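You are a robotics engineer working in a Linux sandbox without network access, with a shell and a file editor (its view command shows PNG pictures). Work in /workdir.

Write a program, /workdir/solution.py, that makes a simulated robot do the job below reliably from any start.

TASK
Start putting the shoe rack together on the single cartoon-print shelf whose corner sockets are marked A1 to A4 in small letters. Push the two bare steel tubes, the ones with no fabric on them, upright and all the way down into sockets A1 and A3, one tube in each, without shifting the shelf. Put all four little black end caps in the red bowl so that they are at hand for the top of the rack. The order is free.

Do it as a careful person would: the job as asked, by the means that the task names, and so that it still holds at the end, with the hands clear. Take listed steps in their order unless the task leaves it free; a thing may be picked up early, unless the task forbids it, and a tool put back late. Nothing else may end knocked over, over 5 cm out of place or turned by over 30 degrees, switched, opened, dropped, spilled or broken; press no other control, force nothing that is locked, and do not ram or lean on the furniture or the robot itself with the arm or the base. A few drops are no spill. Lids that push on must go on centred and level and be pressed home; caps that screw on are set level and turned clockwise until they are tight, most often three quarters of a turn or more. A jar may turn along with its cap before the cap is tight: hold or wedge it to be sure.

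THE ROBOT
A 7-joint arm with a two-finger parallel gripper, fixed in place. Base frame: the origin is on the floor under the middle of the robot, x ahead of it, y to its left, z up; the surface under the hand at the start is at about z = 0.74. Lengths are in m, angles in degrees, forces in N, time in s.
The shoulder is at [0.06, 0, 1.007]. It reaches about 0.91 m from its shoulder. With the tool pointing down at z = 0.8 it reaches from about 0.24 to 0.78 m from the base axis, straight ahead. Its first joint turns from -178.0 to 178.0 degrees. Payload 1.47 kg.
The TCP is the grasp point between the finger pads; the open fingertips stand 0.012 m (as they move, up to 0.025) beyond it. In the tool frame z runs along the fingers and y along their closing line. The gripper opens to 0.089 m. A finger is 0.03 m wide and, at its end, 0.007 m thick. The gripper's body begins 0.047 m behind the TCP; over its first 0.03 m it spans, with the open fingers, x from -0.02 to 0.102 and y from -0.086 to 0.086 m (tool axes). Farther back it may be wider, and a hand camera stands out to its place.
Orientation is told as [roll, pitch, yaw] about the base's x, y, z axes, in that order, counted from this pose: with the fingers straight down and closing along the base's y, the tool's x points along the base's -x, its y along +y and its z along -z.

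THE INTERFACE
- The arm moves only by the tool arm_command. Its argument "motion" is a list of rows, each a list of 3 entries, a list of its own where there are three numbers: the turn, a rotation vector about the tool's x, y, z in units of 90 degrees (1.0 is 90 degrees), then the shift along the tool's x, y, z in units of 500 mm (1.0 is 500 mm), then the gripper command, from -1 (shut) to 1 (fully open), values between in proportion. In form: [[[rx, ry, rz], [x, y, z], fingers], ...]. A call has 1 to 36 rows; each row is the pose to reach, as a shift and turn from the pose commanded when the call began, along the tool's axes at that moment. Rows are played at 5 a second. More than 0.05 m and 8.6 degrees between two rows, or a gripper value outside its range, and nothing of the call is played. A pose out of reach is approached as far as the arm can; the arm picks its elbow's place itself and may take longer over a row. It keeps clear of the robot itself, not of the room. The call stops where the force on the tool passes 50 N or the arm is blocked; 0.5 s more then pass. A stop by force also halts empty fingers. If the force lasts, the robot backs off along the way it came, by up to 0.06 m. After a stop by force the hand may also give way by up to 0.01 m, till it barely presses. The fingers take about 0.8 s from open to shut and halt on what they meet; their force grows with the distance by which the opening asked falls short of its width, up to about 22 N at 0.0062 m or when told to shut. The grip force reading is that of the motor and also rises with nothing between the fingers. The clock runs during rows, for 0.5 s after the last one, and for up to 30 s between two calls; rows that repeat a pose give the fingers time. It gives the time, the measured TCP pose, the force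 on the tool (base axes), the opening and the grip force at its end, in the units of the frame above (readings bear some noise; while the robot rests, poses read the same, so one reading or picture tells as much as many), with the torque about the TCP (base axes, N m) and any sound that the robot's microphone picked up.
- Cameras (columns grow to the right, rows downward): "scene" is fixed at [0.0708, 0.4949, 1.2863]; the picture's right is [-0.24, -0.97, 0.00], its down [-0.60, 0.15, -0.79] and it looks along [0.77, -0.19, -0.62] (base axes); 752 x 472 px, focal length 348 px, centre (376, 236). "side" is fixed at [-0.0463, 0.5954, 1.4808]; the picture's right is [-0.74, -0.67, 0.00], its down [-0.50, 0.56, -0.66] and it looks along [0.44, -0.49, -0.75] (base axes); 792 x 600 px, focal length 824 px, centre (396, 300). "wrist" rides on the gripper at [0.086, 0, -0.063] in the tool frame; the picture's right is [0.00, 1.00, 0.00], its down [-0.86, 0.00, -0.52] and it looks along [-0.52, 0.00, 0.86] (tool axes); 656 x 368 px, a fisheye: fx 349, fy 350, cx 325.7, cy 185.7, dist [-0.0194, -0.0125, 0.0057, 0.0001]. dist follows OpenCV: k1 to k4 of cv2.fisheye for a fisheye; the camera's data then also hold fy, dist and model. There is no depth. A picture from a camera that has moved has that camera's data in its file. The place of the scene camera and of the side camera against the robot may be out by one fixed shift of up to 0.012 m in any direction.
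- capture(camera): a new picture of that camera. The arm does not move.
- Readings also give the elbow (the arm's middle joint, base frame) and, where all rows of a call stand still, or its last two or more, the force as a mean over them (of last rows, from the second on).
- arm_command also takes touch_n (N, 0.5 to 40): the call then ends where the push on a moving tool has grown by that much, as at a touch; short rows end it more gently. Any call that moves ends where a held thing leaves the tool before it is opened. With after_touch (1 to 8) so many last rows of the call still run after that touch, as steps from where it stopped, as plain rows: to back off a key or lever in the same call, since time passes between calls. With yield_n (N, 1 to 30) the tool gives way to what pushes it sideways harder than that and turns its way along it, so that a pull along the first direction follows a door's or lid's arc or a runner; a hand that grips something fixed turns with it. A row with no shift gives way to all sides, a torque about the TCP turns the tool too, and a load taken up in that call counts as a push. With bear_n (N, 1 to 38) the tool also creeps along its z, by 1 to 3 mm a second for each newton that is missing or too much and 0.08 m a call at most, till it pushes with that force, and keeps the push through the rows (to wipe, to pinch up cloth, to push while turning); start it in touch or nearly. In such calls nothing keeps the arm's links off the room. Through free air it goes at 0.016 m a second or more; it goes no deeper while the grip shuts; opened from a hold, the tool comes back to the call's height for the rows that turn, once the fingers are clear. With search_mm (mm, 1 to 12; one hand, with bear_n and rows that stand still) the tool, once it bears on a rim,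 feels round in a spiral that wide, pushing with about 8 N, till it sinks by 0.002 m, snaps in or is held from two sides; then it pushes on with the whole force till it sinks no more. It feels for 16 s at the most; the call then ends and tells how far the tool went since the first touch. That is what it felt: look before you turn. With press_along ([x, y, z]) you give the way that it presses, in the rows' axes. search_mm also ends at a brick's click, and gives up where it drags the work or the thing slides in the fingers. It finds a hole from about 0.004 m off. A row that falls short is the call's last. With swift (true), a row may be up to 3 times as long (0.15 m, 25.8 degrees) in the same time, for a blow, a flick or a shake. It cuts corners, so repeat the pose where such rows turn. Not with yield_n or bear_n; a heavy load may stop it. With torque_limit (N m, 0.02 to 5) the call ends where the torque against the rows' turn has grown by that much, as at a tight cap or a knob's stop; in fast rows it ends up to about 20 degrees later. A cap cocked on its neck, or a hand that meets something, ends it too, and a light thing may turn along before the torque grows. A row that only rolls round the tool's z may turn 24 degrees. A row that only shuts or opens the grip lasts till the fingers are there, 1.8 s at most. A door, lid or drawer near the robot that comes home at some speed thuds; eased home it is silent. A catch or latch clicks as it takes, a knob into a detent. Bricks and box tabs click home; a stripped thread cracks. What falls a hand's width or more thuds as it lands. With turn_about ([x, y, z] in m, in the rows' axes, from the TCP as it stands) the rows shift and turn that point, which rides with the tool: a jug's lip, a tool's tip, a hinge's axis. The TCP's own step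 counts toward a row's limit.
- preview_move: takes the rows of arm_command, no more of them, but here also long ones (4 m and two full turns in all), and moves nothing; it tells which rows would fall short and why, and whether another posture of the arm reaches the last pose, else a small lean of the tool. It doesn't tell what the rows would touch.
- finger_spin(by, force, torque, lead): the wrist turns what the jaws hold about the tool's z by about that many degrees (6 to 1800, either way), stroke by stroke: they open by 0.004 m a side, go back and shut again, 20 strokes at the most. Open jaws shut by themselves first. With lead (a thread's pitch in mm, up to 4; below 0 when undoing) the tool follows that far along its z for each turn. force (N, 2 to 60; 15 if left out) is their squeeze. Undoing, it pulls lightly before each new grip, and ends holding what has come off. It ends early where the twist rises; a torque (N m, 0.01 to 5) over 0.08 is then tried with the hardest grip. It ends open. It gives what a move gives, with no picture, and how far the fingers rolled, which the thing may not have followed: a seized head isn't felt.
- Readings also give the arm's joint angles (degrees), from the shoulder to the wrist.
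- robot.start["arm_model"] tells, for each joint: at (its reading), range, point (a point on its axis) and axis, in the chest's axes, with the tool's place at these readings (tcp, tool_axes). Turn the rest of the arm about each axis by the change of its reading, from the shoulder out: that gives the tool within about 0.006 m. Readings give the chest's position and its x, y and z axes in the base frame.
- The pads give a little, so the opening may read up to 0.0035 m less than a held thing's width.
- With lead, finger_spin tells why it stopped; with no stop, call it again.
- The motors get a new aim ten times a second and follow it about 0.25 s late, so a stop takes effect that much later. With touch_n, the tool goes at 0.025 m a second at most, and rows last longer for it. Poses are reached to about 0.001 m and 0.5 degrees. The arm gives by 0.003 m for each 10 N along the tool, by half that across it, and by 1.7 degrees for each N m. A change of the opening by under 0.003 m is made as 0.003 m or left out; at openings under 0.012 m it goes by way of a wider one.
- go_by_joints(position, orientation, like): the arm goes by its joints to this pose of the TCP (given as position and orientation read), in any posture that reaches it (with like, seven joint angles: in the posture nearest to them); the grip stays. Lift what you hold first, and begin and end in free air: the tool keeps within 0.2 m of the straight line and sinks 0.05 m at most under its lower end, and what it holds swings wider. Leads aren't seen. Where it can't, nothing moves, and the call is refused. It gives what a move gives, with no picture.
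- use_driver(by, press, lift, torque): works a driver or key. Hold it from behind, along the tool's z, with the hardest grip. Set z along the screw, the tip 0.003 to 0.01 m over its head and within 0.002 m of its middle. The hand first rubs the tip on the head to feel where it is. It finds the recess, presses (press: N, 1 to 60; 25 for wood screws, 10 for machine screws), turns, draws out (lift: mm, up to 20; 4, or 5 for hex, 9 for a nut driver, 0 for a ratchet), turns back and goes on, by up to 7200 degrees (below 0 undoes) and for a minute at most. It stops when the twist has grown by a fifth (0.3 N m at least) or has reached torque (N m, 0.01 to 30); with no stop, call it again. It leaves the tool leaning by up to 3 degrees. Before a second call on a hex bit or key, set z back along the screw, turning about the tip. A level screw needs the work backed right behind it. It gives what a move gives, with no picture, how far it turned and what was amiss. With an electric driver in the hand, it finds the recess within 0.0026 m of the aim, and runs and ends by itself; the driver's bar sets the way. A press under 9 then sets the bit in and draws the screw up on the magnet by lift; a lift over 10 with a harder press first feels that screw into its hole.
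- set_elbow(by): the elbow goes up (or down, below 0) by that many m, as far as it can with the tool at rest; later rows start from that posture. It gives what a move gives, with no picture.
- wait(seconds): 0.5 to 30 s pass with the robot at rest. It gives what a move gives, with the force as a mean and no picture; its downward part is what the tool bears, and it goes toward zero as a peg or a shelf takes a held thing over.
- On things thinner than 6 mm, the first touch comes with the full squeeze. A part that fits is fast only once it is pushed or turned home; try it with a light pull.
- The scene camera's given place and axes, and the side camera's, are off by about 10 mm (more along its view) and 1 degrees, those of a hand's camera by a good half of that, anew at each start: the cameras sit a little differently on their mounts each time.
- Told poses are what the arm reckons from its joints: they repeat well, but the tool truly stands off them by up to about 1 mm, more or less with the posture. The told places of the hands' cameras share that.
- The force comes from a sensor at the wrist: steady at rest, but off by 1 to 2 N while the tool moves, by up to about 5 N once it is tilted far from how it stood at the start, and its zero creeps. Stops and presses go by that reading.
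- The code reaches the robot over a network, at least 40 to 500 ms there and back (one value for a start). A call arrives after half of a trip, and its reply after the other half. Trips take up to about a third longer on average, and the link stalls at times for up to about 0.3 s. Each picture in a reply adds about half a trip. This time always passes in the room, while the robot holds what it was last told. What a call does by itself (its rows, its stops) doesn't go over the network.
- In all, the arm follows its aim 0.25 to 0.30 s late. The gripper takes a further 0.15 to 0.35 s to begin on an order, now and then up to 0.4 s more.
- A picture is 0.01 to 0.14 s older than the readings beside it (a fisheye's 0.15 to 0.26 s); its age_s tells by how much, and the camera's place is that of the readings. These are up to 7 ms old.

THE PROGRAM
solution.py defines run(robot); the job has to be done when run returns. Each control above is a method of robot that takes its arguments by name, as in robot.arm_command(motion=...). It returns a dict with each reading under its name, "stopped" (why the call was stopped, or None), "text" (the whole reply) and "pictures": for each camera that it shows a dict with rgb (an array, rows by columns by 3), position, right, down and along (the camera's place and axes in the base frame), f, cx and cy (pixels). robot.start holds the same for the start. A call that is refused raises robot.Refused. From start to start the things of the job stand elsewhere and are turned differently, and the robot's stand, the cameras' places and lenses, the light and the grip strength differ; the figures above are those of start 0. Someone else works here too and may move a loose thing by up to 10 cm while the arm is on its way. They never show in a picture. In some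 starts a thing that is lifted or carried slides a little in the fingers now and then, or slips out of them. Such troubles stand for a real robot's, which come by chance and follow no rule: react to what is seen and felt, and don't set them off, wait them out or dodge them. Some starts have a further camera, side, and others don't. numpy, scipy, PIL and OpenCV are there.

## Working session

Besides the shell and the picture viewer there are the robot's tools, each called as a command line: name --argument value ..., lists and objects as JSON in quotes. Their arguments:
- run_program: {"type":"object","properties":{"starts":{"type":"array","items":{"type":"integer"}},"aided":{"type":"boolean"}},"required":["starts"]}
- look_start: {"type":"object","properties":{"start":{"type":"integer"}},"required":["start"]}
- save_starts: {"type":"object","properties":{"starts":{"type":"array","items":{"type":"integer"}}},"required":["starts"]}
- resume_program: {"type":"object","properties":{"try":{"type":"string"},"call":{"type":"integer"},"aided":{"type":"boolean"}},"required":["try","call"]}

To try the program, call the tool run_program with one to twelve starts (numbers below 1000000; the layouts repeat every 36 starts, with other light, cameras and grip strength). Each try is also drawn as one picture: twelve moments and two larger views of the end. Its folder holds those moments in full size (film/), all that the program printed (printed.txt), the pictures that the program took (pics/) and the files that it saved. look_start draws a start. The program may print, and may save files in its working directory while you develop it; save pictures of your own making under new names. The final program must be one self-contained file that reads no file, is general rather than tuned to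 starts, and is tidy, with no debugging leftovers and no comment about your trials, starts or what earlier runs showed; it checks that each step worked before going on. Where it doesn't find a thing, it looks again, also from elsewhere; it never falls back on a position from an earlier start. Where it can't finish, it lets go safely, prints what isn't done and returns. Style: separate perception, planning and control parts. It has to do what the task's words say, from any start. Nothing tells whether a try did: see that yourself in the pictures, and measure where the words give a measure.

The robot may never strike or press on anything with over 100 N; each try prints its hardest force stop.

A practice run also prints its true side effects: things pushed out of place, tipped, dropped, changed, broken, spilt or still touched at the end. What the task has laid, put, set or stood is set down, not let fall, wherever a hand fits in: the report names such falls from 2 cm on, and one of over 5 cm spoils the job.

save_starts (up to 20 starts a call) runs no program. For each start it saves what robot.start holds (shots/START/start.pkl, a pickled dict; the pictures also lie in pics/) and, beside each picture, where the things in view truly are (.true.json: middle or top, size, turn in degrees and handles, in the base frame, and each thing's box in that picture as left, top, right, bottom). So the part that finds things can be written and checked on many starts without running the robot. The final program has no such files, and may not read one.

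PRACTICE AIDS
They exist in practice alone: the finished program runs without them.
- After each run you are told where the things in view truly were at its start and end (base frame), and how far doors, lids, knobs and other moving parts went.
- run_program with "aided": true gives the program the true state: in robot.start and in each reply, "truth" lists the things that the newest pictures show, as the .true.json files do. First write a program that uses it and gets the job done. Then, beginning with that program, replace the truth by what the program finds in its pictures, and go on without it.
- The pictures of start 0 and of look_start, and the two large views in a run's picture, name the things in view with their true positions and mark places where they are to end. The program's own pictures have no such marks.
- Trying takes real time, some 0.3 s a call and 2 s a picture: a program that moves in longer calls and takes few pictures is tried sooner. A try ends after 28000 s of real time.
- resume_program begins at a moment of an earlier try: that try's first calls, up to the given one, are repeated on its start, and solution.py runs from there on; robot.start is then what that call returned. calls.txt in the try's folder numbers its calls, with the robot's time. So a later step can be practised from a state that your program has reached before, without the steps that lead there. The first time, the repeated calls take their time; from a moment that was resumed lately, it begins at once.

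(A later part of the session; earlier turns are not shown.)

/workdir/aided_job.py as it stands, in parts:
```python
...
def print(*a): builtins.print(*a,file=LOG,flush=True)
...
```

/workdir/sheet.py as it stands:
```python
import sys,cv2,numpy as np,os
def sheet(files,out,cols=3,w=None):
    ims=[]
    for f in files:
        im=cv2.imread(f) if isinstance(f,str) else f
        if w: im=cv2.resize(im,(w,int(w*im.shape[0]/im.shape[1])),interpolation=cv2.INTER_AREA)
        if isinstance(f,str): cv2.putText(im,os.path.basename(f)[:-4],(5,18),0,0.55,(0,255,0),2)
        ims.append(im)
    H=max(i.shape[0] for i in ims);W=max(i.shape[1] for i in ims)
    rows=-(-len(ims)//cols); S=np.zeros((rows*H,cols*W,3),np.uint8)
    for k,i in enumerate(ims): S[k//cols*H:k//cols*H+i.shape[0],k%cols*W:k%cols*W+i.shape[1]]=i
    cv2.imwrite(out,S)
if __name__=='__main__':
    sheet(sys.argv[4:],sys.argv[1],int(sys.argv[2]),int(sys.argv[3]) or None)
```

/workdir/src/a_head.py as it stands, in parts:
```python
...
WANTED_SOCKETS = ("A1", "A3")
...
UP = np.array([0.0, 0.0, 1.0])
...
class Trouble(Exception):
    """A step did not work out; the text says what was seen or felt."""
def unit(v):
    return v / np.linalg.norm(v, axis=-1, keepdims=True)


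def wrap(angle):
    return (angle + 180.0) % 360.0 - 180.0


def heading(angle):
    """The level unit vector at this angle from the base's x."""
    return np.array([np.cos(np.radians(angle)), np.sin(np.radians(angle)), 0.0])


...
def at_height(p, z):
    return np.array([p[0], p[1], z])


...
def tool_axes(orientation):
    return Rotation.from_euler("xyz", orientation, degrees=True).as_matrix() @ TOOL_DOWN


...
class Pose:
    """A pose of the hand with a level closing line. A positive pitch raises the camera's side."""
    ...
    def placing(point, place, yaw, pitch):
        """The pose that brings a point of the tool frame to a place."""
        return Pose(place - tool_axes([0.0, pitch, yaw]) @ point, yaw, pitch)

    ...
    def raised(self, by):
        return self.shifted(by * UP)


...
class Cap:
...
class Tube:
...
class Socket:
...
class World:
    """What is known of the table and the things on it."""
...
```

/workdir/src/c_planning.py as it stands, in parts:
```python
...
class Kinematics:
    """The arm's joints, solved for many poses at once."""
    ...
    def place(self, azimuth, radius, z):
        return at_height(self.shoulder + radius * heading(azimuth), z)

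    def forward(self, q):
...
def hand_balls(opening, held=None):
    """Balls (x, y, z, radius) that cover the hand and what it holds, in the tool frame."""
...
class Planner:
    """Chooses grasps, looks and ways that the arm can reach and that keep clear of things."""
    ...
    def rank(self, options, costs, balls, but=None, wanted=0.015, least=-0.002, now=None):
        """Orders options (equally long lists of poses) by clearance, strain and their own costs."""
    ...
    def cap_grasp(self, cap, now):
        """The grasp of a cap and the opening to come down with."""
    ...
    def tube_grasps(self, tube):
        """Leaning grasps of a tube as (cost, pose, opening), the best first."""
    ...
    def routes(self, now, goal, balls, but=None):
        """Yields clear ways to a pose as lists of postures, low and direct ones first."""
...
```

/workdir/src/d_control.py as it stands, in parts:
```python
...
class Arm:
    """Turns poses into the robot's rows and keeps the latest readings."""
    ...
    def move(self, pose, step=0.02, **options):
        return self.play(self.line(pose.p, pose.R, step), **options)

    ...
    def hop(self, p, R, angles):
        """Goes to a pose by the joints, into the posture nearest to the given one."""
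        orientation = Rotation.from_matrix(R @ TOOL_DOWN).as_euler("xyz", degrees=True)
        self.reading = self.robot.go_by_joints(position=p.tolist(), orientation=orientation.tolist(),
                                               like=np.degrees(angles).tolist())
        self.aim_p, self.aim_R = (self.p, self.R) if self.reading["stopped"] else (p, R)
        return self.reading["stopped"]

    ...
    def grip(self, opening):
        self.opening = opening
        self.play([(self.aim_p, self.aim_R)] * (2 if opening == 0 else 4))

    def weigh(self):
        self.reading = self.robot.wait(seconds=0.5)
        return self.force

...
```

View /workdir/start0/pics/000_scene.png

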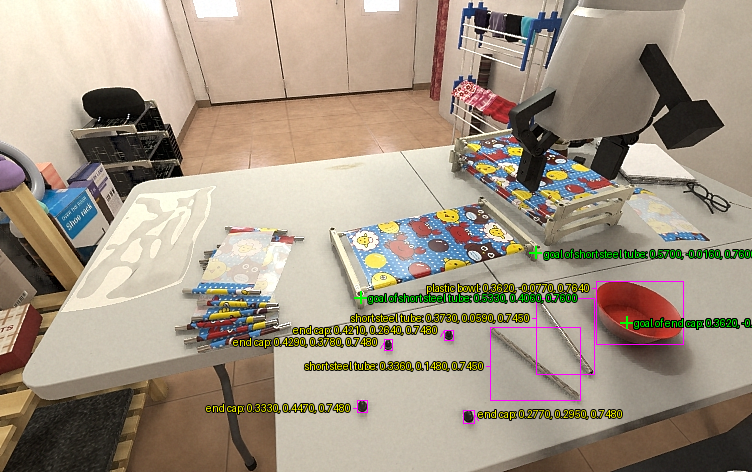

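```bash
cd /workdir; python3 sheet.py view/a.png 2 0 shots/1/pics/000_wrist.png shots/2/pics/000_wrist.png shots/5/pics/000_wrist.png shots/9/pics/000_wrist.png; python3 -c "
import pickle
d=pickle.load(open('shots/1/start.pkl','rb'));print(d['arm_model']['range']);print({k:v for k,v in d['pictures']['wrist'].items() if k!='rgb'})
for s in range(18):
  d=pickle.load(open(f'shots/{s}/start.pkl','rb'));w=d['pictures']['wrist'];print(s,w['rgb'].shape,w['f'],w.get('fy'),w['cx'],w['cy'],w.get('dist'),d['position'],d['orientation'])
"
```

```text
[[-175.0, 175.0], [-116.0, 118.0], [-175.0, 175.0], [-3.0, 181.0], [-175.0, 175.0], [-95.0, 178.0], [-175.0, 175.0]]
{'position': array([0.3767, 0.097 , 1.1703]), 'right': array([-2.e-04,  1.e+00,  1.e-04]), 'down': array([8.549e-01, 1.000e-04, 5.188e-01]), 'along': array([ 5.188e-01,  2.000e-04, -8.549e-01]), 'f': 349.0, 'cx': 325.7, 'cy': 185.7, 'fy': 350.0, 'dist': array([-0.0194, -0.0125,  0.0057,  0.0001]), 'model': 'fisheye', 'age_s': 0.229}
0 (368, 656, 3) 349.0 350.0 325.7 185.7 [-0.0194 -0.0125  0.0057  0.0001] [0.3499, 0.2002, 1.106] [-0.1, 0.0, -0.1]
1 (368, 656, 3) 349.0 350.0 325.7 185.7 [-0.0194 -0.0125  0.0057  0.0001] [0.4619, 0.0984, 1.1087] [-0.1, -0.1, 0.1]
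2 (368, 656, 3) 349.0 350.0 325.7 185.7 [-0.0194 -0.0125  0.0057  0.0001] [0.3874, 0.0617, 1.0853] [-0.1, 0.0, -0.1]
3 (368, 656, 3) 349.0 350.0 325.7 185.7 [-0.0194 -0.0125  0.0057  0.0001] [0.3614, 0.1545, 1.0044] [0.0, -0.2, 0.2]
4 (368, 656, 3) 349.0 350.0 325.7 185.7 [-0.0194 -0.0125  0.0057  0.0001] [0.3817, 0.088, 1.0677] [0.0, 0.0, 0.0]
5 (368, 656, 3) 349.0 350.0 325.7 185.7 [-0.0194 -0.0125  0.0057  0.0001] [0.3716, 0.0727, 1.0888] [0.1, -0.1, 0.0]
6 (368, 656, 3) 349.0 350.0 325.7 185.7 [-0.0194 -0.0125  0.0057  0.0001] [0.2334, 0.4127, 1.0656] [-0.3, 0.1, 0.1]
7 (368, 656, 3) 349.0 350.0 325.7 185.7 [-0.0194 -0.0125  0.0057  0.0001] [0.384, 0.2582, 1.0633] [-0.1, 0.0, 0.0]
8 (368, 656, 3) 349.0 350.0 325.7 185.7 [-0.0194 -0.0125  0.0057  0.0001] [0.3732, 0.118, 1.0635] [0.0, -0.1, 0.0]
9 (368, 656, 3) 349.0 350.0 325.7 185.7 [-0.0194 -0.0125  0.0057  0.0001] [0.3725, 0.1212, 1.0913] [0.0, 0.0, 0.0]
10 (368, 656, 3) 349.0 350.0 325.7 185.7 [-0.0194 -0.0125  0.0057  0.0001] [0.39, -0.0383, 1.0464] [0.0, 0.0, 0.0]
11 (368, 656, 3) 349.0 350.0 325.7 185.7 [-0.0194 -0.0125  0.0057  0.0001] [0.2483, 0.331, 0.9996] [-0.1, -0.1, 0.0]
12 (368, 656, 3) 349.0 350.0 325.7 185.7 [-0.0194 -0.0125  0.0057  0.0001] [0.1715, 0.4904, 1.0765] [0.1, 0.0, -0.1]
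13 (368, 656, 3) 349.0 350.0 325.7 185.7 [-0.0194 -0.0125  0.0057  0.0001] [0.4571, 0.0238, 1.0683] [0.0, 0.0, 0.0]
14 (368, 656, 3) 349.0 350.0 325.7 185.7 [-0.0194 -0.0125  0.0057  0.0001] [0.3337, 0.1674, 1.0882] [0.0, 0.0, 0.0]
15 (368, 656, 3) 349.0 350.0 325.7 185.7 [-0.0194 -0.0125  0.0057  0.0001] [0.4017, 0.1092, 1.0816] [0.0, 0.1, -0.1]
16 (368, 656, 3) 349.0 350.0 325.7 185.7 [-0.0194 -0.0125  0.0057  0.0001] [0.2641, 0.4184, 1.0233] [0.0, 0.0, 0.1]
17 (368, 656, 3) 349.0 350.0 325.7 185.7 [-0.0194 -0.0125  0.0057  0.0001] [0.3357, 0.2872, 1.0154] [0.0, 0.0, 0.0]
```

View /workdir/view/a.png

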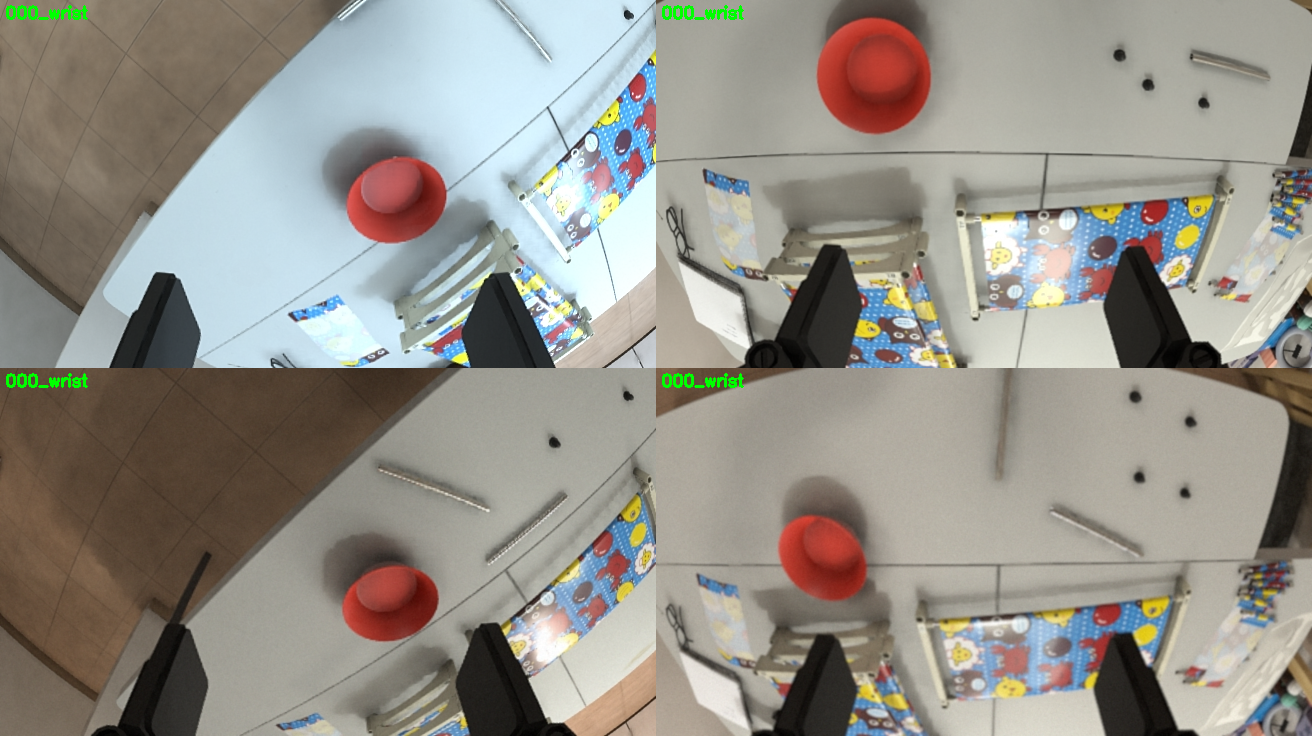

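```bash
cd /workdir; cat > /tmp/t.py <<'E'
import pickle,numpy as np
exec(open('src/a_head.py').read())
np.set_printoptions(precision=1,suppress=True,linewidth=200)
for s in range(18):
  d=pickle.load(open(f'shots/{s}/start.pkl','rb'));w=d['pictures']['wrist']
  R=tool_axes(d['orientation']);p=np.array(d['position'])
  C=R.T@np.column_stack([w['right'],w['down'],w['along']]);t=R.T@(w['position']-p)
  q=C.T@(np.array([.015,-.0445,.0124])-t);th=np.arctan2(np.hypot(*q[:2]),q[2]);uv=q[:2]/np.hypot(*q[:2])*th*349+[325.7,185.7]
  g=w['rgb'].astype(float).mean(2)
  r=np.where((g[200:,140:200]<45).sum(1)>4)[0]
  print(s,t*1e3,np.degrees(np.arctan2(-C[0,2],C[2,2])).round(1),uv,200+r[0] if len(r) else None)
E
python3 /tmp/t.py
```

```text
0 [ 87.    1.5 -62. ] 31.3 [178.7 258.9] 261
1 [ 85.1  -1.4 -61.7] 31.2 [185.  256.5] 273
2 [ 87.2  -0.8 -62.3] 31.2 [184.8 259.9] 245
3 [ 87.4  -1.2 -61.6] 31.0 [186.3 263. ] 259
4 [ 87.3   1.2 -61.6] 31.1 [179.4 261.7] 263
5 [ 85.6  -1.4 -62. ] 31.1 [186.4 257.2] 202
6 [ 85.6   0.8 -62. ] 31.1 [178.9 257.2] 272
7 [ 87.6  -0.  -62.2] 31.1 [183.5 261.2] 240
8 [ 87.5   0.1 -61.9] 31.1 [182.8 262. ] 247
9 [ 85.2   0.1 -61.9] 31.2 [181.4 255.8] 267
10 [ 86.6   1.6 -61.6] 31.1 [177.1 259.5] 276
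11 [ 89.7  -0.7 -60.4] 31.2 [185.1 269.7] 243
12 [ 85.9   0.9 -62.1] 31.2 [179.8 256.9] 210
13 [ 87.1  -0.9 -61.8] 31.0 [185.6 261.4] 294
14 [ 86.5   1.5 -61.5] 31.1 [177.9 259.7] 269
15 [ 85.4  -1.4 -61.6] 31.2 [185.1 257.2] 271
16 [ 85.2   1.3 -61.9] 31.1 [178.  256.4] 266
17 [ 85.1   0.5 -62. ] 31.1 [179.7 255.3] 267
```

```bash
cd /workdir; cat > collect_job.py <<'E'

import pickle
def run(robot):
    arm=Arm(robot); kin=Kinematics(robot.start); w=World(); pl=Planner(kin,w); data=[]
    things={}
    def note(T):
        for t in T: things[(t['name'],tuple(np.round(t.get('centre',t.get('top')),2)))]=t
    def snap(tag,extra=None):
        arm.weigh(); r=robot.capture(camera='wrist'); note(r['truth'])
        data.append(dict(tag=tag,pic=r['pictures']['wrist'],truth=r['truth'],reading={k:v for k,v in arm.reading.items() if k not in('pictures','truth','text')},extra=extra))
    def travel(goal,balls,but=None):
        if abs(arm.width-arm.opening)>.004 and arm.opening>0: arm.grip(arm.opening)
        for k,hops in enumerate(pl.routes(arm.angles,goal,balls,but)):
            P,R,_,_=kin.forward(hops); P[-1],R[-1]=goal.p,goal.R
            for p,r,q in zip(P,R,hops):
                st=arm.hop(p,r,q)
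                if st: raise Trouble(st)
            return
        raise Trouble('no way')
    CAM=np.array([.086,0,-.063])
    try:
        for az in (-25,0,25,50,75,100):
            travel(Pose.placing(CAM,kin.place(az,.52,1.19),az-90,20),hand_balls(.089)); snap('survey',az)
        T=list(things.values())
        for t in T:
            n=t['name']
            if 'socket' in n: w.sockets[n[-2:]]=Socket(np.array(t['top'])+[0,0,.018],t['yaw'],n[-2:])
            if 'bowl' in n: w.bowl=at_height(t['centre'],.788)
        w.caps=[Cap(np.array(t['centre'])) for t in T if t['name']=='end cap']
        w.tubes=[Tube(np.array(t['centre']),t['yaw']) for t in T if t['name']=='short steel tube']
        for m in WANTED_SOCKETS:
            s=w.sockets[m]
            for off,h,back in ((-60,.2,0),(60,.14,0),(0,.14,.05)):
                opts=[[Pose.placing(CAM,s.p+h*UP-back*heading(y),y,20 if not back else 5)] for y in range(0,360,15)]
                R=pl.rank(opts,[(wrap(o[0].yaw-s.inward-off)/60)**2 for o in opts],hand_balls(.089),wanted=.03,least=.015)
                if R: travel(R[0][0][0],hand_balls(.089)); snap('socket',m)
        for cap in w.caps[:2]:
            g,o=pl.cap_grasp(cap,arm.angles); arm.opening=o
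            travel(g.raised(.06),hand_balls(o)); snap('caphover',cap.p)
            arm.move(g.raised(.02)); snap('caplow',cap.p); arm.move(g.raised(.06))
        for tube in w.tubes:
            c,g,o=pl.tube_grasps(tube)[0]; arm.opening=o
            travel(g.raised(.07),hand_balls(o)); snap('tubehover',(tube.p,tube.yaw))
            arm.move(g.raised(.015)); snap('tubelow',(tube.p,tube.yaw)); arm.move(g.raised(.07))
    except Exception as e: print('EXC',repr(e)[:200])
    pickle.dump(dict(data=data,things=list(things.values()),start={k:v for k,v in robot.start.items()}),open('data.pkl','wb'))
E
cat src/a_head.py src/c_planning.py src/d_control.py collect_job.py > solution.py
```

```text
(no output)
```

run_program --starts '[0,1,2,5,6,9,11,13]' --aided true

```text
start 0: the program ran to its end; ended at 110 s after 85 calls; force stops 0; side effects: none; picture: runs/011_start0/film.png
truly, at the start (base frame, m): short steel tube middle [0.336, 0.148, 0.745], turned -157.0 degrees; socket marked A1 top [0.57, -0.016, 0.76], turned 5.0 degrees; short steel tube middle [0.373, 0.059, 0.745], turned -5.0 degrees; socket marked A3 top [0.533, 0.406, 0.76], turned 5.0 degrees; end cap middle [0.421, 0.264, 0.748], turned 146.0 degrees; plastic bowl middle [0.362, -0.077, 0.764], turned 125.0 degrees; end cap middle [0.277, 0.295, 0.748], turned 1.0 degrees; end cap middle [0.429, 0.378, 0.748], turned -48.0 degrees; end cap middle [0.333, 0.447, 0.748], turned -48.0 degrees
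truly, at the end (base frame, m): short steel tube middle [0.336, 0.148, 0.745], turned -157.0 degrees; socket marked A1 top [0.57, -0.016, 0.76], turned 5.0 degrees; short steel tube middle [0.373, 0.059, 0.745], turned -5.0 degrees; socket marked A3 top [0.533, 0.406, 0.76], turned 5.0 degrees; end cap middle [0.421, 0.264, 0.748], turned 146.0 degrees; plastic bowl middle [0.362, -0.077, 0.764], turned 125.0 degrees; end cap middle [0.277, 0.295, 0.748], turned 1.0 degrees; end cap middle [0.429, 0.378, 0.748], turned -48.0 degrees; end cap middle [0.333, 0.447, 0.748], turned -48.0 degrees; A-marked shoe rack shelf middle [0.665, 0.205, 0.759], turned 5.0 degrees

start 1: the program ran to its end; ended at 111 s after 86 calls; force stops 0; side effects: none; picture: runs/011_start1/film.png
truly, at the start (base frame, m): short steel tube middle [0.375, 0.34, 0.745], turned 55.0 degrees; socket marked A1 top [0.626, 0.392, 0.76], turned 50.0 degrees; short steel tube middle [0.346, 0.174, 0.745], turned 133.0 degrees; socket marked A3 top [0.302, 0.664, 0.76], turned 50.0 degrees; end cap middle [0.261, 0.471, 0.748], turned 133.0 degrees; plastic bowl middle [0.63, 0.195, 0.764], turned -180.0 degrees; end cap middle [0.234, 0.36, 0.748], turned -106.0 degrees; end cap middle [0.315, 0.569, 0.748], turned 113.0 degrees; end cap middle [0.216, 0.488, 0.748], turned -48.0 degrees
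truly, at the end (base frame, m): short steel tube middle [0.375, 0.34, 0.745], turned 55.0 degrees; socket marked A1 top [0.626, 0.392, 0.76], turned 50.0 degrees; short steel tube middle [0.346, 0.174, 0.745], turned 133.0 degrees; socket marked A3 top [0.302, 0.664, 0.76], turned 50.0 degrees; end cap middle [0.261, 0.471, 0.748], turned 133.0 degrees; plastic bowl middle [0.63, 0.195, 0.764], turned -180.0 degrees; end cap middle [0.234, 0.36, 0.748], turned -106.0 degrees; end cap middle [0.315, 0.569, 0.748], turned 113.0 degrees; end cap middle [0.216, 0.488, 0.748], turned -48.0 degrees

start 2: the program ran to its end; ended at 122 s after 85 calls; force stops 0; side effects: none; picture: runs/011_start2/film.png
truly, at the start (base frame, m): short steel tube middle [0.348, 0.421, 0.745], turned 89.0 degrees; socket marked A1 top [0.57, 0.034, 0.76], turned 5.0 degrees; short steel tube middle [0.242, 0.225, 0.745], turned -82.0 degrees; socket marked A3 top [0.533, 0.456, 0.76], turned 5.0 degrees; end cap middle [0.394, 0.277, 0.748], turned 86.0 degrees; plastic bowl middle [0.385, -0.061, 0.764], turned 0.0 degrees; end cap middle [0.36, 0.231, 0.748], turned 30.0 degrees; end cap middle [0.409, 0.375, 0.748], turned 145.0 degrees; end cap middle [0.237, 0.372, 0.748], turned 151.0 degrees
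truly, at the end (base frame, m): short steel tube middle [0.348, 0.421, 0.745], turned 89.0 degrees; socket marked A1 top [0.57, 0.034, 0.76], turned 5.0 degrees; short steel tube middle [0.242, 0.225, 0.745], turned -82.0 degrees; socket marked A3 top [0.533, 0.456, 0.76], turned 5.0 degrees; end cap middle [0.394, 0.277, 0.748], turned 86.0 degrees; plastic bowl middle [0.385, -0.061, 0.764], turned 0.0 degrees; end cap middle [0.36, 0.231, 0.748], turned 30.0 degrees; end cap middle [0.409, 0.375, 0.748], turned 145.0 degrees; end cap middle [0.237, 0.372, 0.748], turned 151.0 degrees; A-marked shoe rack shelf middle [0.665, 0.255, 0.759], turned 5.0 degrees

start 5: the program ran to its end; ended at 113 s after 85 calls; force stops 0; side effects: none; picture: runs/011_start5/film.png
truly, at the start (base frame, m): short steel tube middle [0.49, 0.371, 0.745], turned 135.0 degrees; socket marked A1 top [0.697, 0.321, 0.76], turned 50.0 degrees; short steel tube middle [0.436, 0.214, 0.745], turned 72.0 degrees; socket marked A3 top [0.373, 0.593, 0.76], turned 50.0 degrees; end cap middle [0.356, 0.384, 0.748], turned -95.0 degrees; plastic bowl middle [0.594, 0.161, 0.764], turned 101.0 degrees; end cap middle [0.172, 0.349, 0.748], turned -125.0 degrees; end cap middle [0.254, 0.528, 0.748], turned 40.0 degrees; end cap middle [0.163, 0.492, 0.748], turned -19.0 degrees
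truly, at the end (base frame, m): short steel tube middle [0.49, 0.371, 0.745], turned 135.0 degrees; socket marked A1 top [0.697, 0.321, 0.76], turned 50.0 degrees; short steel tube middle [0.436, 0.214, 0.745], turned 72.0 degrees; socket marked A3 top [0.373, 0.593, 0.76], turned 50.0 degrees; end cap middle [0.356, 0.384, 0.748], turned -95.0 degrees; plastic bowl middle [0.594, 0.161, 0.764], turned 101.0 degrees; end cap middle [0.172, 0.349, 0.748], turned -125.0 degrees; end cap middle [0.254, 0.528, 0.748], turned 40.0 degrees; end cap middle [0.163, 0.492, 0.748], turned -19.0 degrees; A-marked shoe rack shelf middle [0.608, 0.545, 0.759], turned 50.0 degrees

start 6: the program ran to its end; ended at 122 s after 85 calls; force stops 0; side effects: none; picture: runs/011_start6/film.png
truly, at the start (base frame, m): short steel tube middle [0.521, 0.453, 0.745], turned -77.0 degrees; socket marked A1 top [0.62, 0.084, 0.76], turned 5.0 degrees; short steel tube middle [0.378, 0.314, 0.745], turned 76.0 degrees; socket marked A3 top [0.583, 0.506, 0.76], turned 5.0 degrees; end cap middle [0.466, 0.413, 0.748], turned -101.0 degrees; plastic bowl middle [0.417, 0.085, 0.764], turned -26.0 degrees; end cap middle [0.32, 0.389, 0.748], turned 31.0 degrees; end cap middle [0.465, 0.564, 0.748], turned 112.0 degrees; end cap middle [0.335, 0.537, 0.748], turned -126.0 degrees
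truly, at the end (base frame, m): short steel tube middle [0.521, 0.453, 0.745], turned -77.0 degrees; socket marked A1 top [0.62, 0.084, 0.76], turned 5.0 degrees; short steel tube middle [0.378, 0.314, 0.745], turned 76.0 degrees; socket marked A3 top [0.583, 0.506, 0.76], turned 5.0 degrees; end cap middle [0.466, 0.413, 0.748], turned -101.0 degrees; plastic bowl middle [0.417, 0.085, 0.764], turned -26.0 degrees; end cap middle [0.32, 0.389, 0.748], turned 31.0 degrees; end cap middle [0.465, 0.564, 0.748], turned 112.0 degrees; end cap middle [0.335, 0.537, 0.748], turned -126.0 degrees; A-marked shoe rack shelf middle [0.715, 0.305, 0.759], turned 5.0 degrees; side panel tube middle [0.562, 0.727, 0.745], turned -85.0 degrees

start 9: the program ran to its end; ended at 120 s after 87 calls; force stops 0; side effects: none; picture: runs/011_start9/film.png
truly, at the start (base frame, m): short steel tube middle [0.498, 0.292, 0.745], turned -115.0 degrees; socket marked A1 top [0.62, 0.034, 0.76], turned 5.0 degrees; short steel tube middle [0.339, 0.154, 0.745], turned 175.0 degrees; socket marked A3 top [0.583, 0.456, 0.76], turned 5.0 degrees; end cap middle [0.413, 0.337, 0.748], turned 71.0 degrees; plastic bowl middle [0.513, -0.093, 0.764], turned -119.0 degrees; end cap middle [0.306, 0.317, 0.748], turned 179.0 degrees; end cap middle [0.431, 0.418, 0.748], turned -101.0 degrees; end cap middle [0.327, 0.406, 0.748], turned -68.0 degrees
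truly, at the end (base frame, m): short steel tube middle [0.498, 0.292, 0.745], turned -115.0 degrees; socket marked A1 top [0.62, 0.034, 0.76], turned 5.0 degrees; short steel tube middle [0.339, 0.154, 0.745], turned 175.0 degrees; socket marked A3 top [0.583, 0.456, 0.76], turned 5.0 degrees; end cap middle [0.413, 0.337, 0.748], turned 71.0 degrees; plastic bowl middle [0.513, -0.093, 0.764], turned -119.0 degrees; end cap middle [0.306, 0.317, 0.748], turned 179.0 degrees; end cap middle [0.431, 0.418, 0.748], turned -101.0 degrees; end cap middle [0.327, 0.406, 0.748], turned -68.0 degrees; A-marked shoe rack shelf middle [0.715, 0.255, 0.759], turned 5.0 degrees

start 11: the program ran to its end; ended at 121 s after 86 calls; force stops 0; side effects: none; picture: runs/011_start11/film.png
truly, at the start (base frame, m): short steel tube middle [0.394, 0.269, 0.745], turned -171.0 degrees; socket marked A1 top [0.62, 0.084, 0.76], turned 5.0 degrees; short steel tube middle [0.289, 0.314, 0.745], turned -94.0 degrees; socket marked A3 top [0.583, 0.506, 0.76], turned 5.0 degrees; end cap middle [0.409, 0.367, 0.748], turned 27.0 degrees; plastic bowl middle [0.442, 0.048, 0.764], turned 92.0 degrees; end cap middle [0.355, 0.383, 0.748], turned 127.0 degrees; end cap middle [0.398, 0.435, 0.748], turned -62.0 degrees; end cap middle [0.3, 0.538, 0.748], turned -122.0 degrees
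truly, at the end (base frame, m): short steel tube middle [0.394, 0.269, 0.745], turned -171.0 degrees; socket marked A1 top [0.62, 0.084, 0.76], turned 5.0 degrees; short steel tube middle [0.289, 0.314, 0.745], turned -94.0 degrees; socket marked A3 top [0.583, 0.506, 0.76], turned 5.0 degrees; end cap middle [0.409, 0.367, 0.748], turned 27.0 degrees; plastic bowl middle [0.442, 0.048, 0.764], turned 92.0 degrees; end cap middle [0.355, 0.383, 0.748], turned 127.0 degrees; end cap middle [0.398, 0.435, 0.748], turned -62.0 degrees; end cap middle [0.3, 0.538, 0.748], turned -122.0 degrees; A-marked shoe rack shelf middle [0.715, 0.305, 0.759], turned 5.0 degrees

start 13: the program ran to its end; ended at 137 s after 84 calls; force stops 0; side effects: none; picture: runs/011_start13/film.png
truly, at the start (base frame, m): short steel tube middle [0.38, 0.352, 0.745], turned -2.0 degrees; socket marked A1 top [0.67, 0.034, 0.76], turned 5.0 degrees; short steel tube middle [0.445, 0.155, 0.745], turned -159.0 degrees; socket marked A3 top [0.633, 0.456, 0.76], turned 5.0 degrees; end cap middle [0.514, 0.376, 0.748], turned -32.0 degrees; plastic bowl middle [0.509, -0.037, 0.764], turned 109.0 degrees; end cap middle [0.37, 0.314, 0.748], turned 135.0 degrees; end cap middle [0.471, 0.509, 0.748], turned -32.0 degrees; end cap middle [0.425, 0.502, 0.748], turned -94.0 degrees
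truly, at the end (base frame, m): short steel tube middle [0.38, 0.352, 0.745], turned -2.0 degrees; socket marked A1 top [0.67, 0.034, 0.76], turned 5.0 degrees; short steel tube middle [0.445, 0.155, 0.745], turned -159.0 degrees; socket marked A3 top [0.633, 0.456, 0.76], turned 5.0 degrees; end cap middle [0.514, 0.376, 0.748], turned -32.0 degrees; plastic bowl middle [0.509, -0.037, 0.764], turned 109.0 degrees; end cap middle [0.37, 0.314, 0.748], turned 135.0 degrees; end cap middle [0.471, 0.509, 0.748], turned -32.0 degrees; end cap middle [0.425, 0.502, 0.748], turned -94.0 degrees; A-marked shoe rack shelf middle [0.765, 0.255, 0.759], turned 5.0 degrees
```

```bash
cd /workdir; cat > dev.py <<'E'
import pickle,glob,numpy as np,cv2,os
from sheet import sheet
np.set_printoptions(precision=1,suppress=True,linewidth=200)
def load(pat='runs/01[1-9]_start*/data.pkl'):
    return {int(f.split('start')[1].split('/')[0]):pickle.load(open(f,'rb')) for f in sorted(glob.glob(pat))}
def bgr(d): return np.ascontiguousarray(d['pic']['rgb'][...,::-1])
E
python3 -c "
from dev import *
D=load()
print(D.keys(),[len(d['data']) for d in D.values()])
sheet([bgr(d) for d in D[1]['data'] if d['tag']=='survey'],'view/a.png',2)
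sheet([bgr(d) for d in D[1]['data'] if d['tag']=='socket'],'view/b.png',2)
"
```

```text
dict_keys([0, 1, 11, 13, 2, 5, 6, 9]) [20, 20, 20, 20, 20, 20, 20, 20]
```

View /workdir/view/a.png

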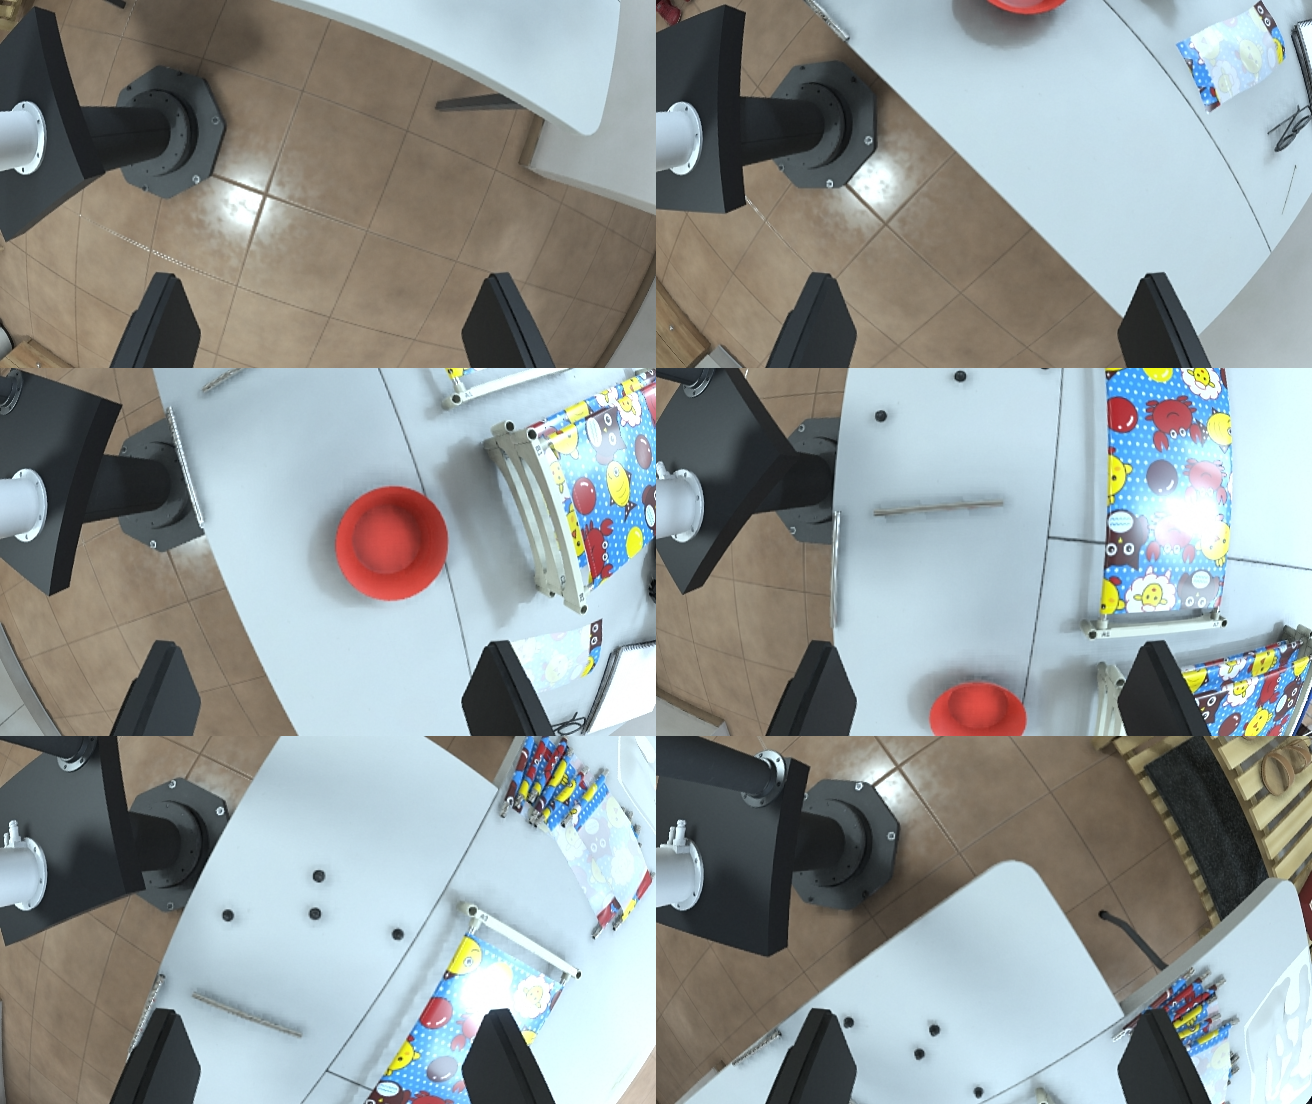

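View /workdir/view/b.png

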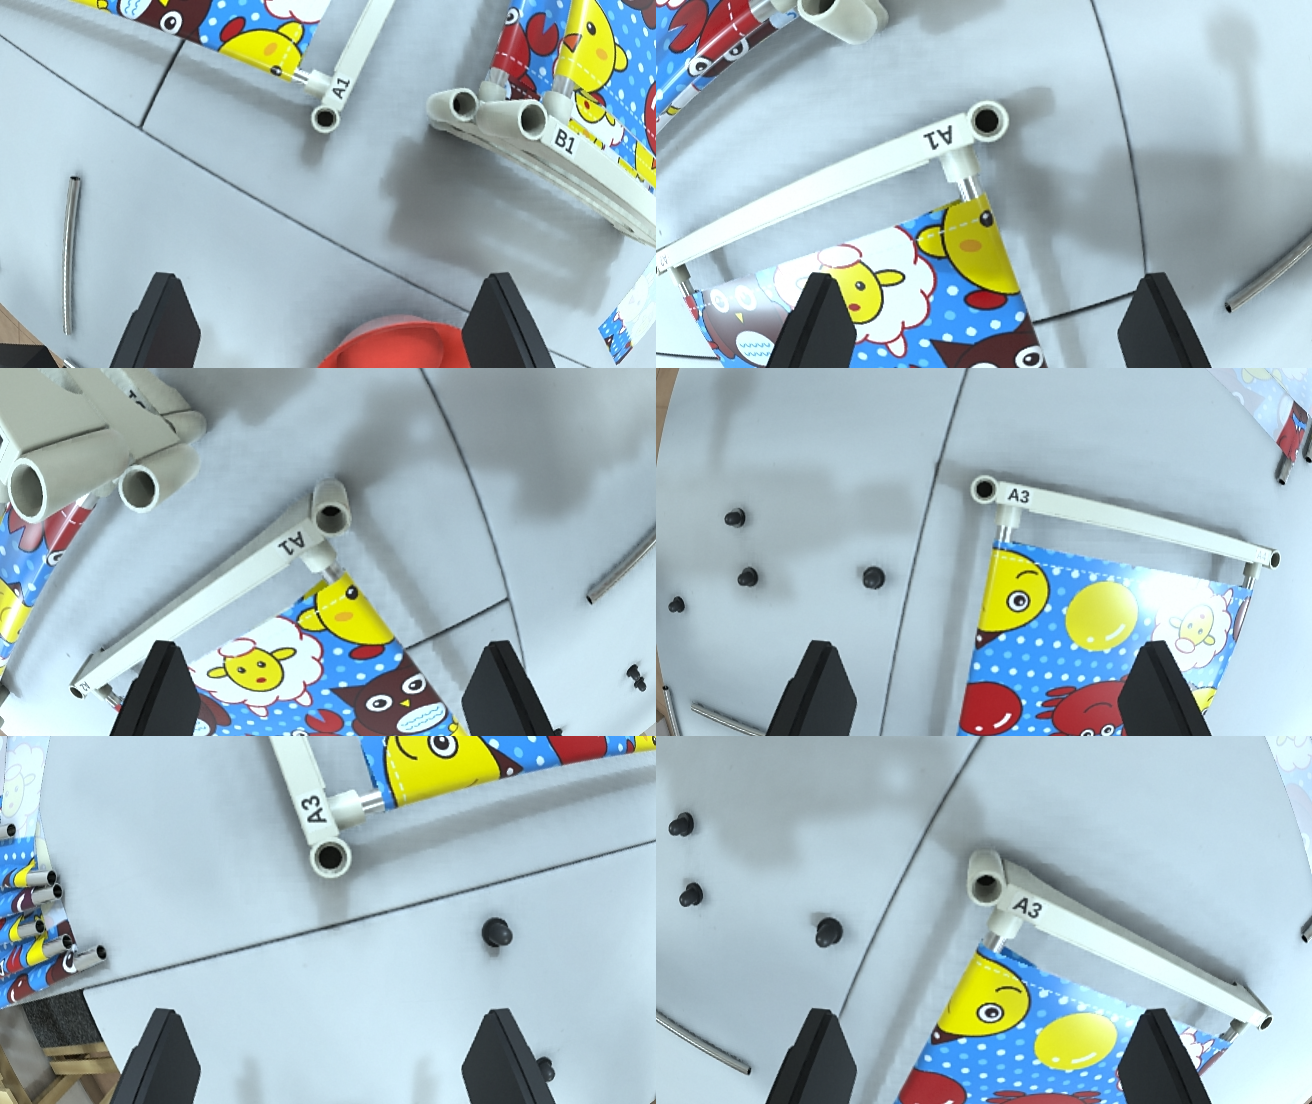

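```bash
cd /workdir; cat > ba.py <<'E'
from dev import *
exec(open('src/a_head.py').read())
D=load()
def cam(d):
    p=d['pic']; return np.array(p['position']),np.column_stack([p['right'],p['down'],p['along']])
def rays(p,uv):
    K=np.array([[p['f'],0,p['cx']],[0,p['fy'],p['cy']],[0,0,1]])
    n=cv2.fisheye.undistortPoints(np.array(uv,float).reshape(-1,1,2),K,np.array(p['dist']))[:,0]
    return unit(np.column_stack([n,np.ones(len(n))]))
sift=cv2.SIFT_create(contrastThreshold=0.02,enable_precise_upscale=True)
out={}
for s,S in D.items():
    data=[d for d in S['data'] if d['tag'] in('survey','socket','caphover','tubehover')]
    F=[]
    for d in data:
        m=np.full((368,656),255,np.uint8); m[230:]=0
        k,de=sift.detectAndCompute(cv2.cvtColor(d['pic']['rgb'],cv2.COLOR_RGB2GRAY),m)
        F.append((rays(d['pic'],[x.pt for x in k]),de))
    M=[]
    for i in range(len(data)):
        for j in range(i):
            mm=cv2.BFMatcher().knnMatch(F[i][1],F[j][1],k=2)
            for a,b in mm:
                if a.distance<.7*b.distance: M.append((i,j,*F[i][0][a.queryIdx],*F[j][0][a.trainIdx]))
    M=np.array(M); I,J=M[:,0].astype(int),M[:,1].astype(int)
    P=np.array([cam(d)[0] for d in data]); R=np.array([cam(d)[1] for d in data]); T=np.array([tool_axes(d['reading']['orientation']) for d in data])
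    def res(x,full=False):
        Pc=P+T@x[:3]; Rc=T@Rotation.from_rotvec(x[3:]).as_matrix()@T.transpose(0,2,1)@R
        a=np.einsum('nij,nj->ni',Rc[I],M[:,2:5]); b=np.einsum('nij,nj->ni',Rc[J],M[:,5:8]); n=unit(np.cross(a,b)); dd=Pc[J]-Pc[I]
        e=(dd*n).sum(1)
        c=(a*b).sum(1); t=((dd*a).sum(1)-c*(dd*b).sum(1))/(1-c*c); X=Pc[I]+a*t[:,None]
        return (e,X,t) if full else e/np.hypot(.002,.004*np.clip(t,0.1,1))*2
    e,X,t=res(np.zeros(6),True); ok=(abs(e)<.025)&(abs(X[:,2]-.78)<.1)
    M,I,J=M[ok],I[ok],J[ok]
    r=least_squares(res,np.zeros(6),loss='cauchy',f_scale=2); r=least_squares(res,r.x,loss='cauchy',f_scale=.5)
    e,X,t=res(r.x,True); out[s]=r.x
    print(s,len(M),'shift',r.x[:3]*1e3,'rot',np.degrees(r.x[3:]).round(2),'mad',(np.median(abs(e))*1e3).round(2),'z',np.percentile(X[:,2],[25,50,75])*1e3)
pickle.dump(out,open('view/mounts.pkl','wb'))
E
python3 ba.py
```

```text
0 277 shift [-4.3  3.9  3.7] rot [ 0.1 -0.   0.7] mad 0.37 z [742.4 772.7 778.2]
1 214 shift [-3.1 -3.1  8.4] rot [-0.3  0.4 -0.5] mad 0.43 z [746.3 769.8 778.9]
11 220 shift [-14.6   0.9   5.4] rot [-0.7 -0.2  0.3] mad 0.49 z [743.7 772.2 777.3]
13 203 shift [ 3.7 -5.   9.5] rot [-0.4  0.4  0.5] mad 0.52 z [740.3 769.8 777. ]
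2 457 shift [-1.2 -1.4 -6. ] rot [-0.1  0.2 -0.5] mad 0.33 z [741.5 770.6 776.2]
5 292 shift [-1.5 -2.3  0. ] rot [-0.  -0.1  0. ] mad 0.36 z [765.2 773.  777.2]
6 355 shift [ 9.1 -0.6 -6. ] rot [-0.  -0.3  0.2] mad 0.76 z [750.3 776.  780.4]
9 267 shift [ 5.2  2.6 -3.9] rot [-0.5  0.2  0.2] mad 0.58 z [741.3 770.2 777.3]
```

```bash
cd /workdir; python3 -c "
from dev import *
D=load(); ims=[]
for s in (0,1,11,13,6,9):
    m=np.max([bgr(d) for d in D[s]['data'] if d['tag']=='survey'],0)
    ims.append(cv2.resize(np.hstack([m[230:330,130:220],m[230:330,440:530]]),None,fx=2.4,fy=2.4,interpolation=cv2.INTER_CUBIC))
sheet(ims,'view/a.png',3)
sheet([bgr(d) for d in D[1]['data'] if d['tag'][:3] in('cap','tub')][2:],'view/b.png',2)
"
```

```text
(no output)
```

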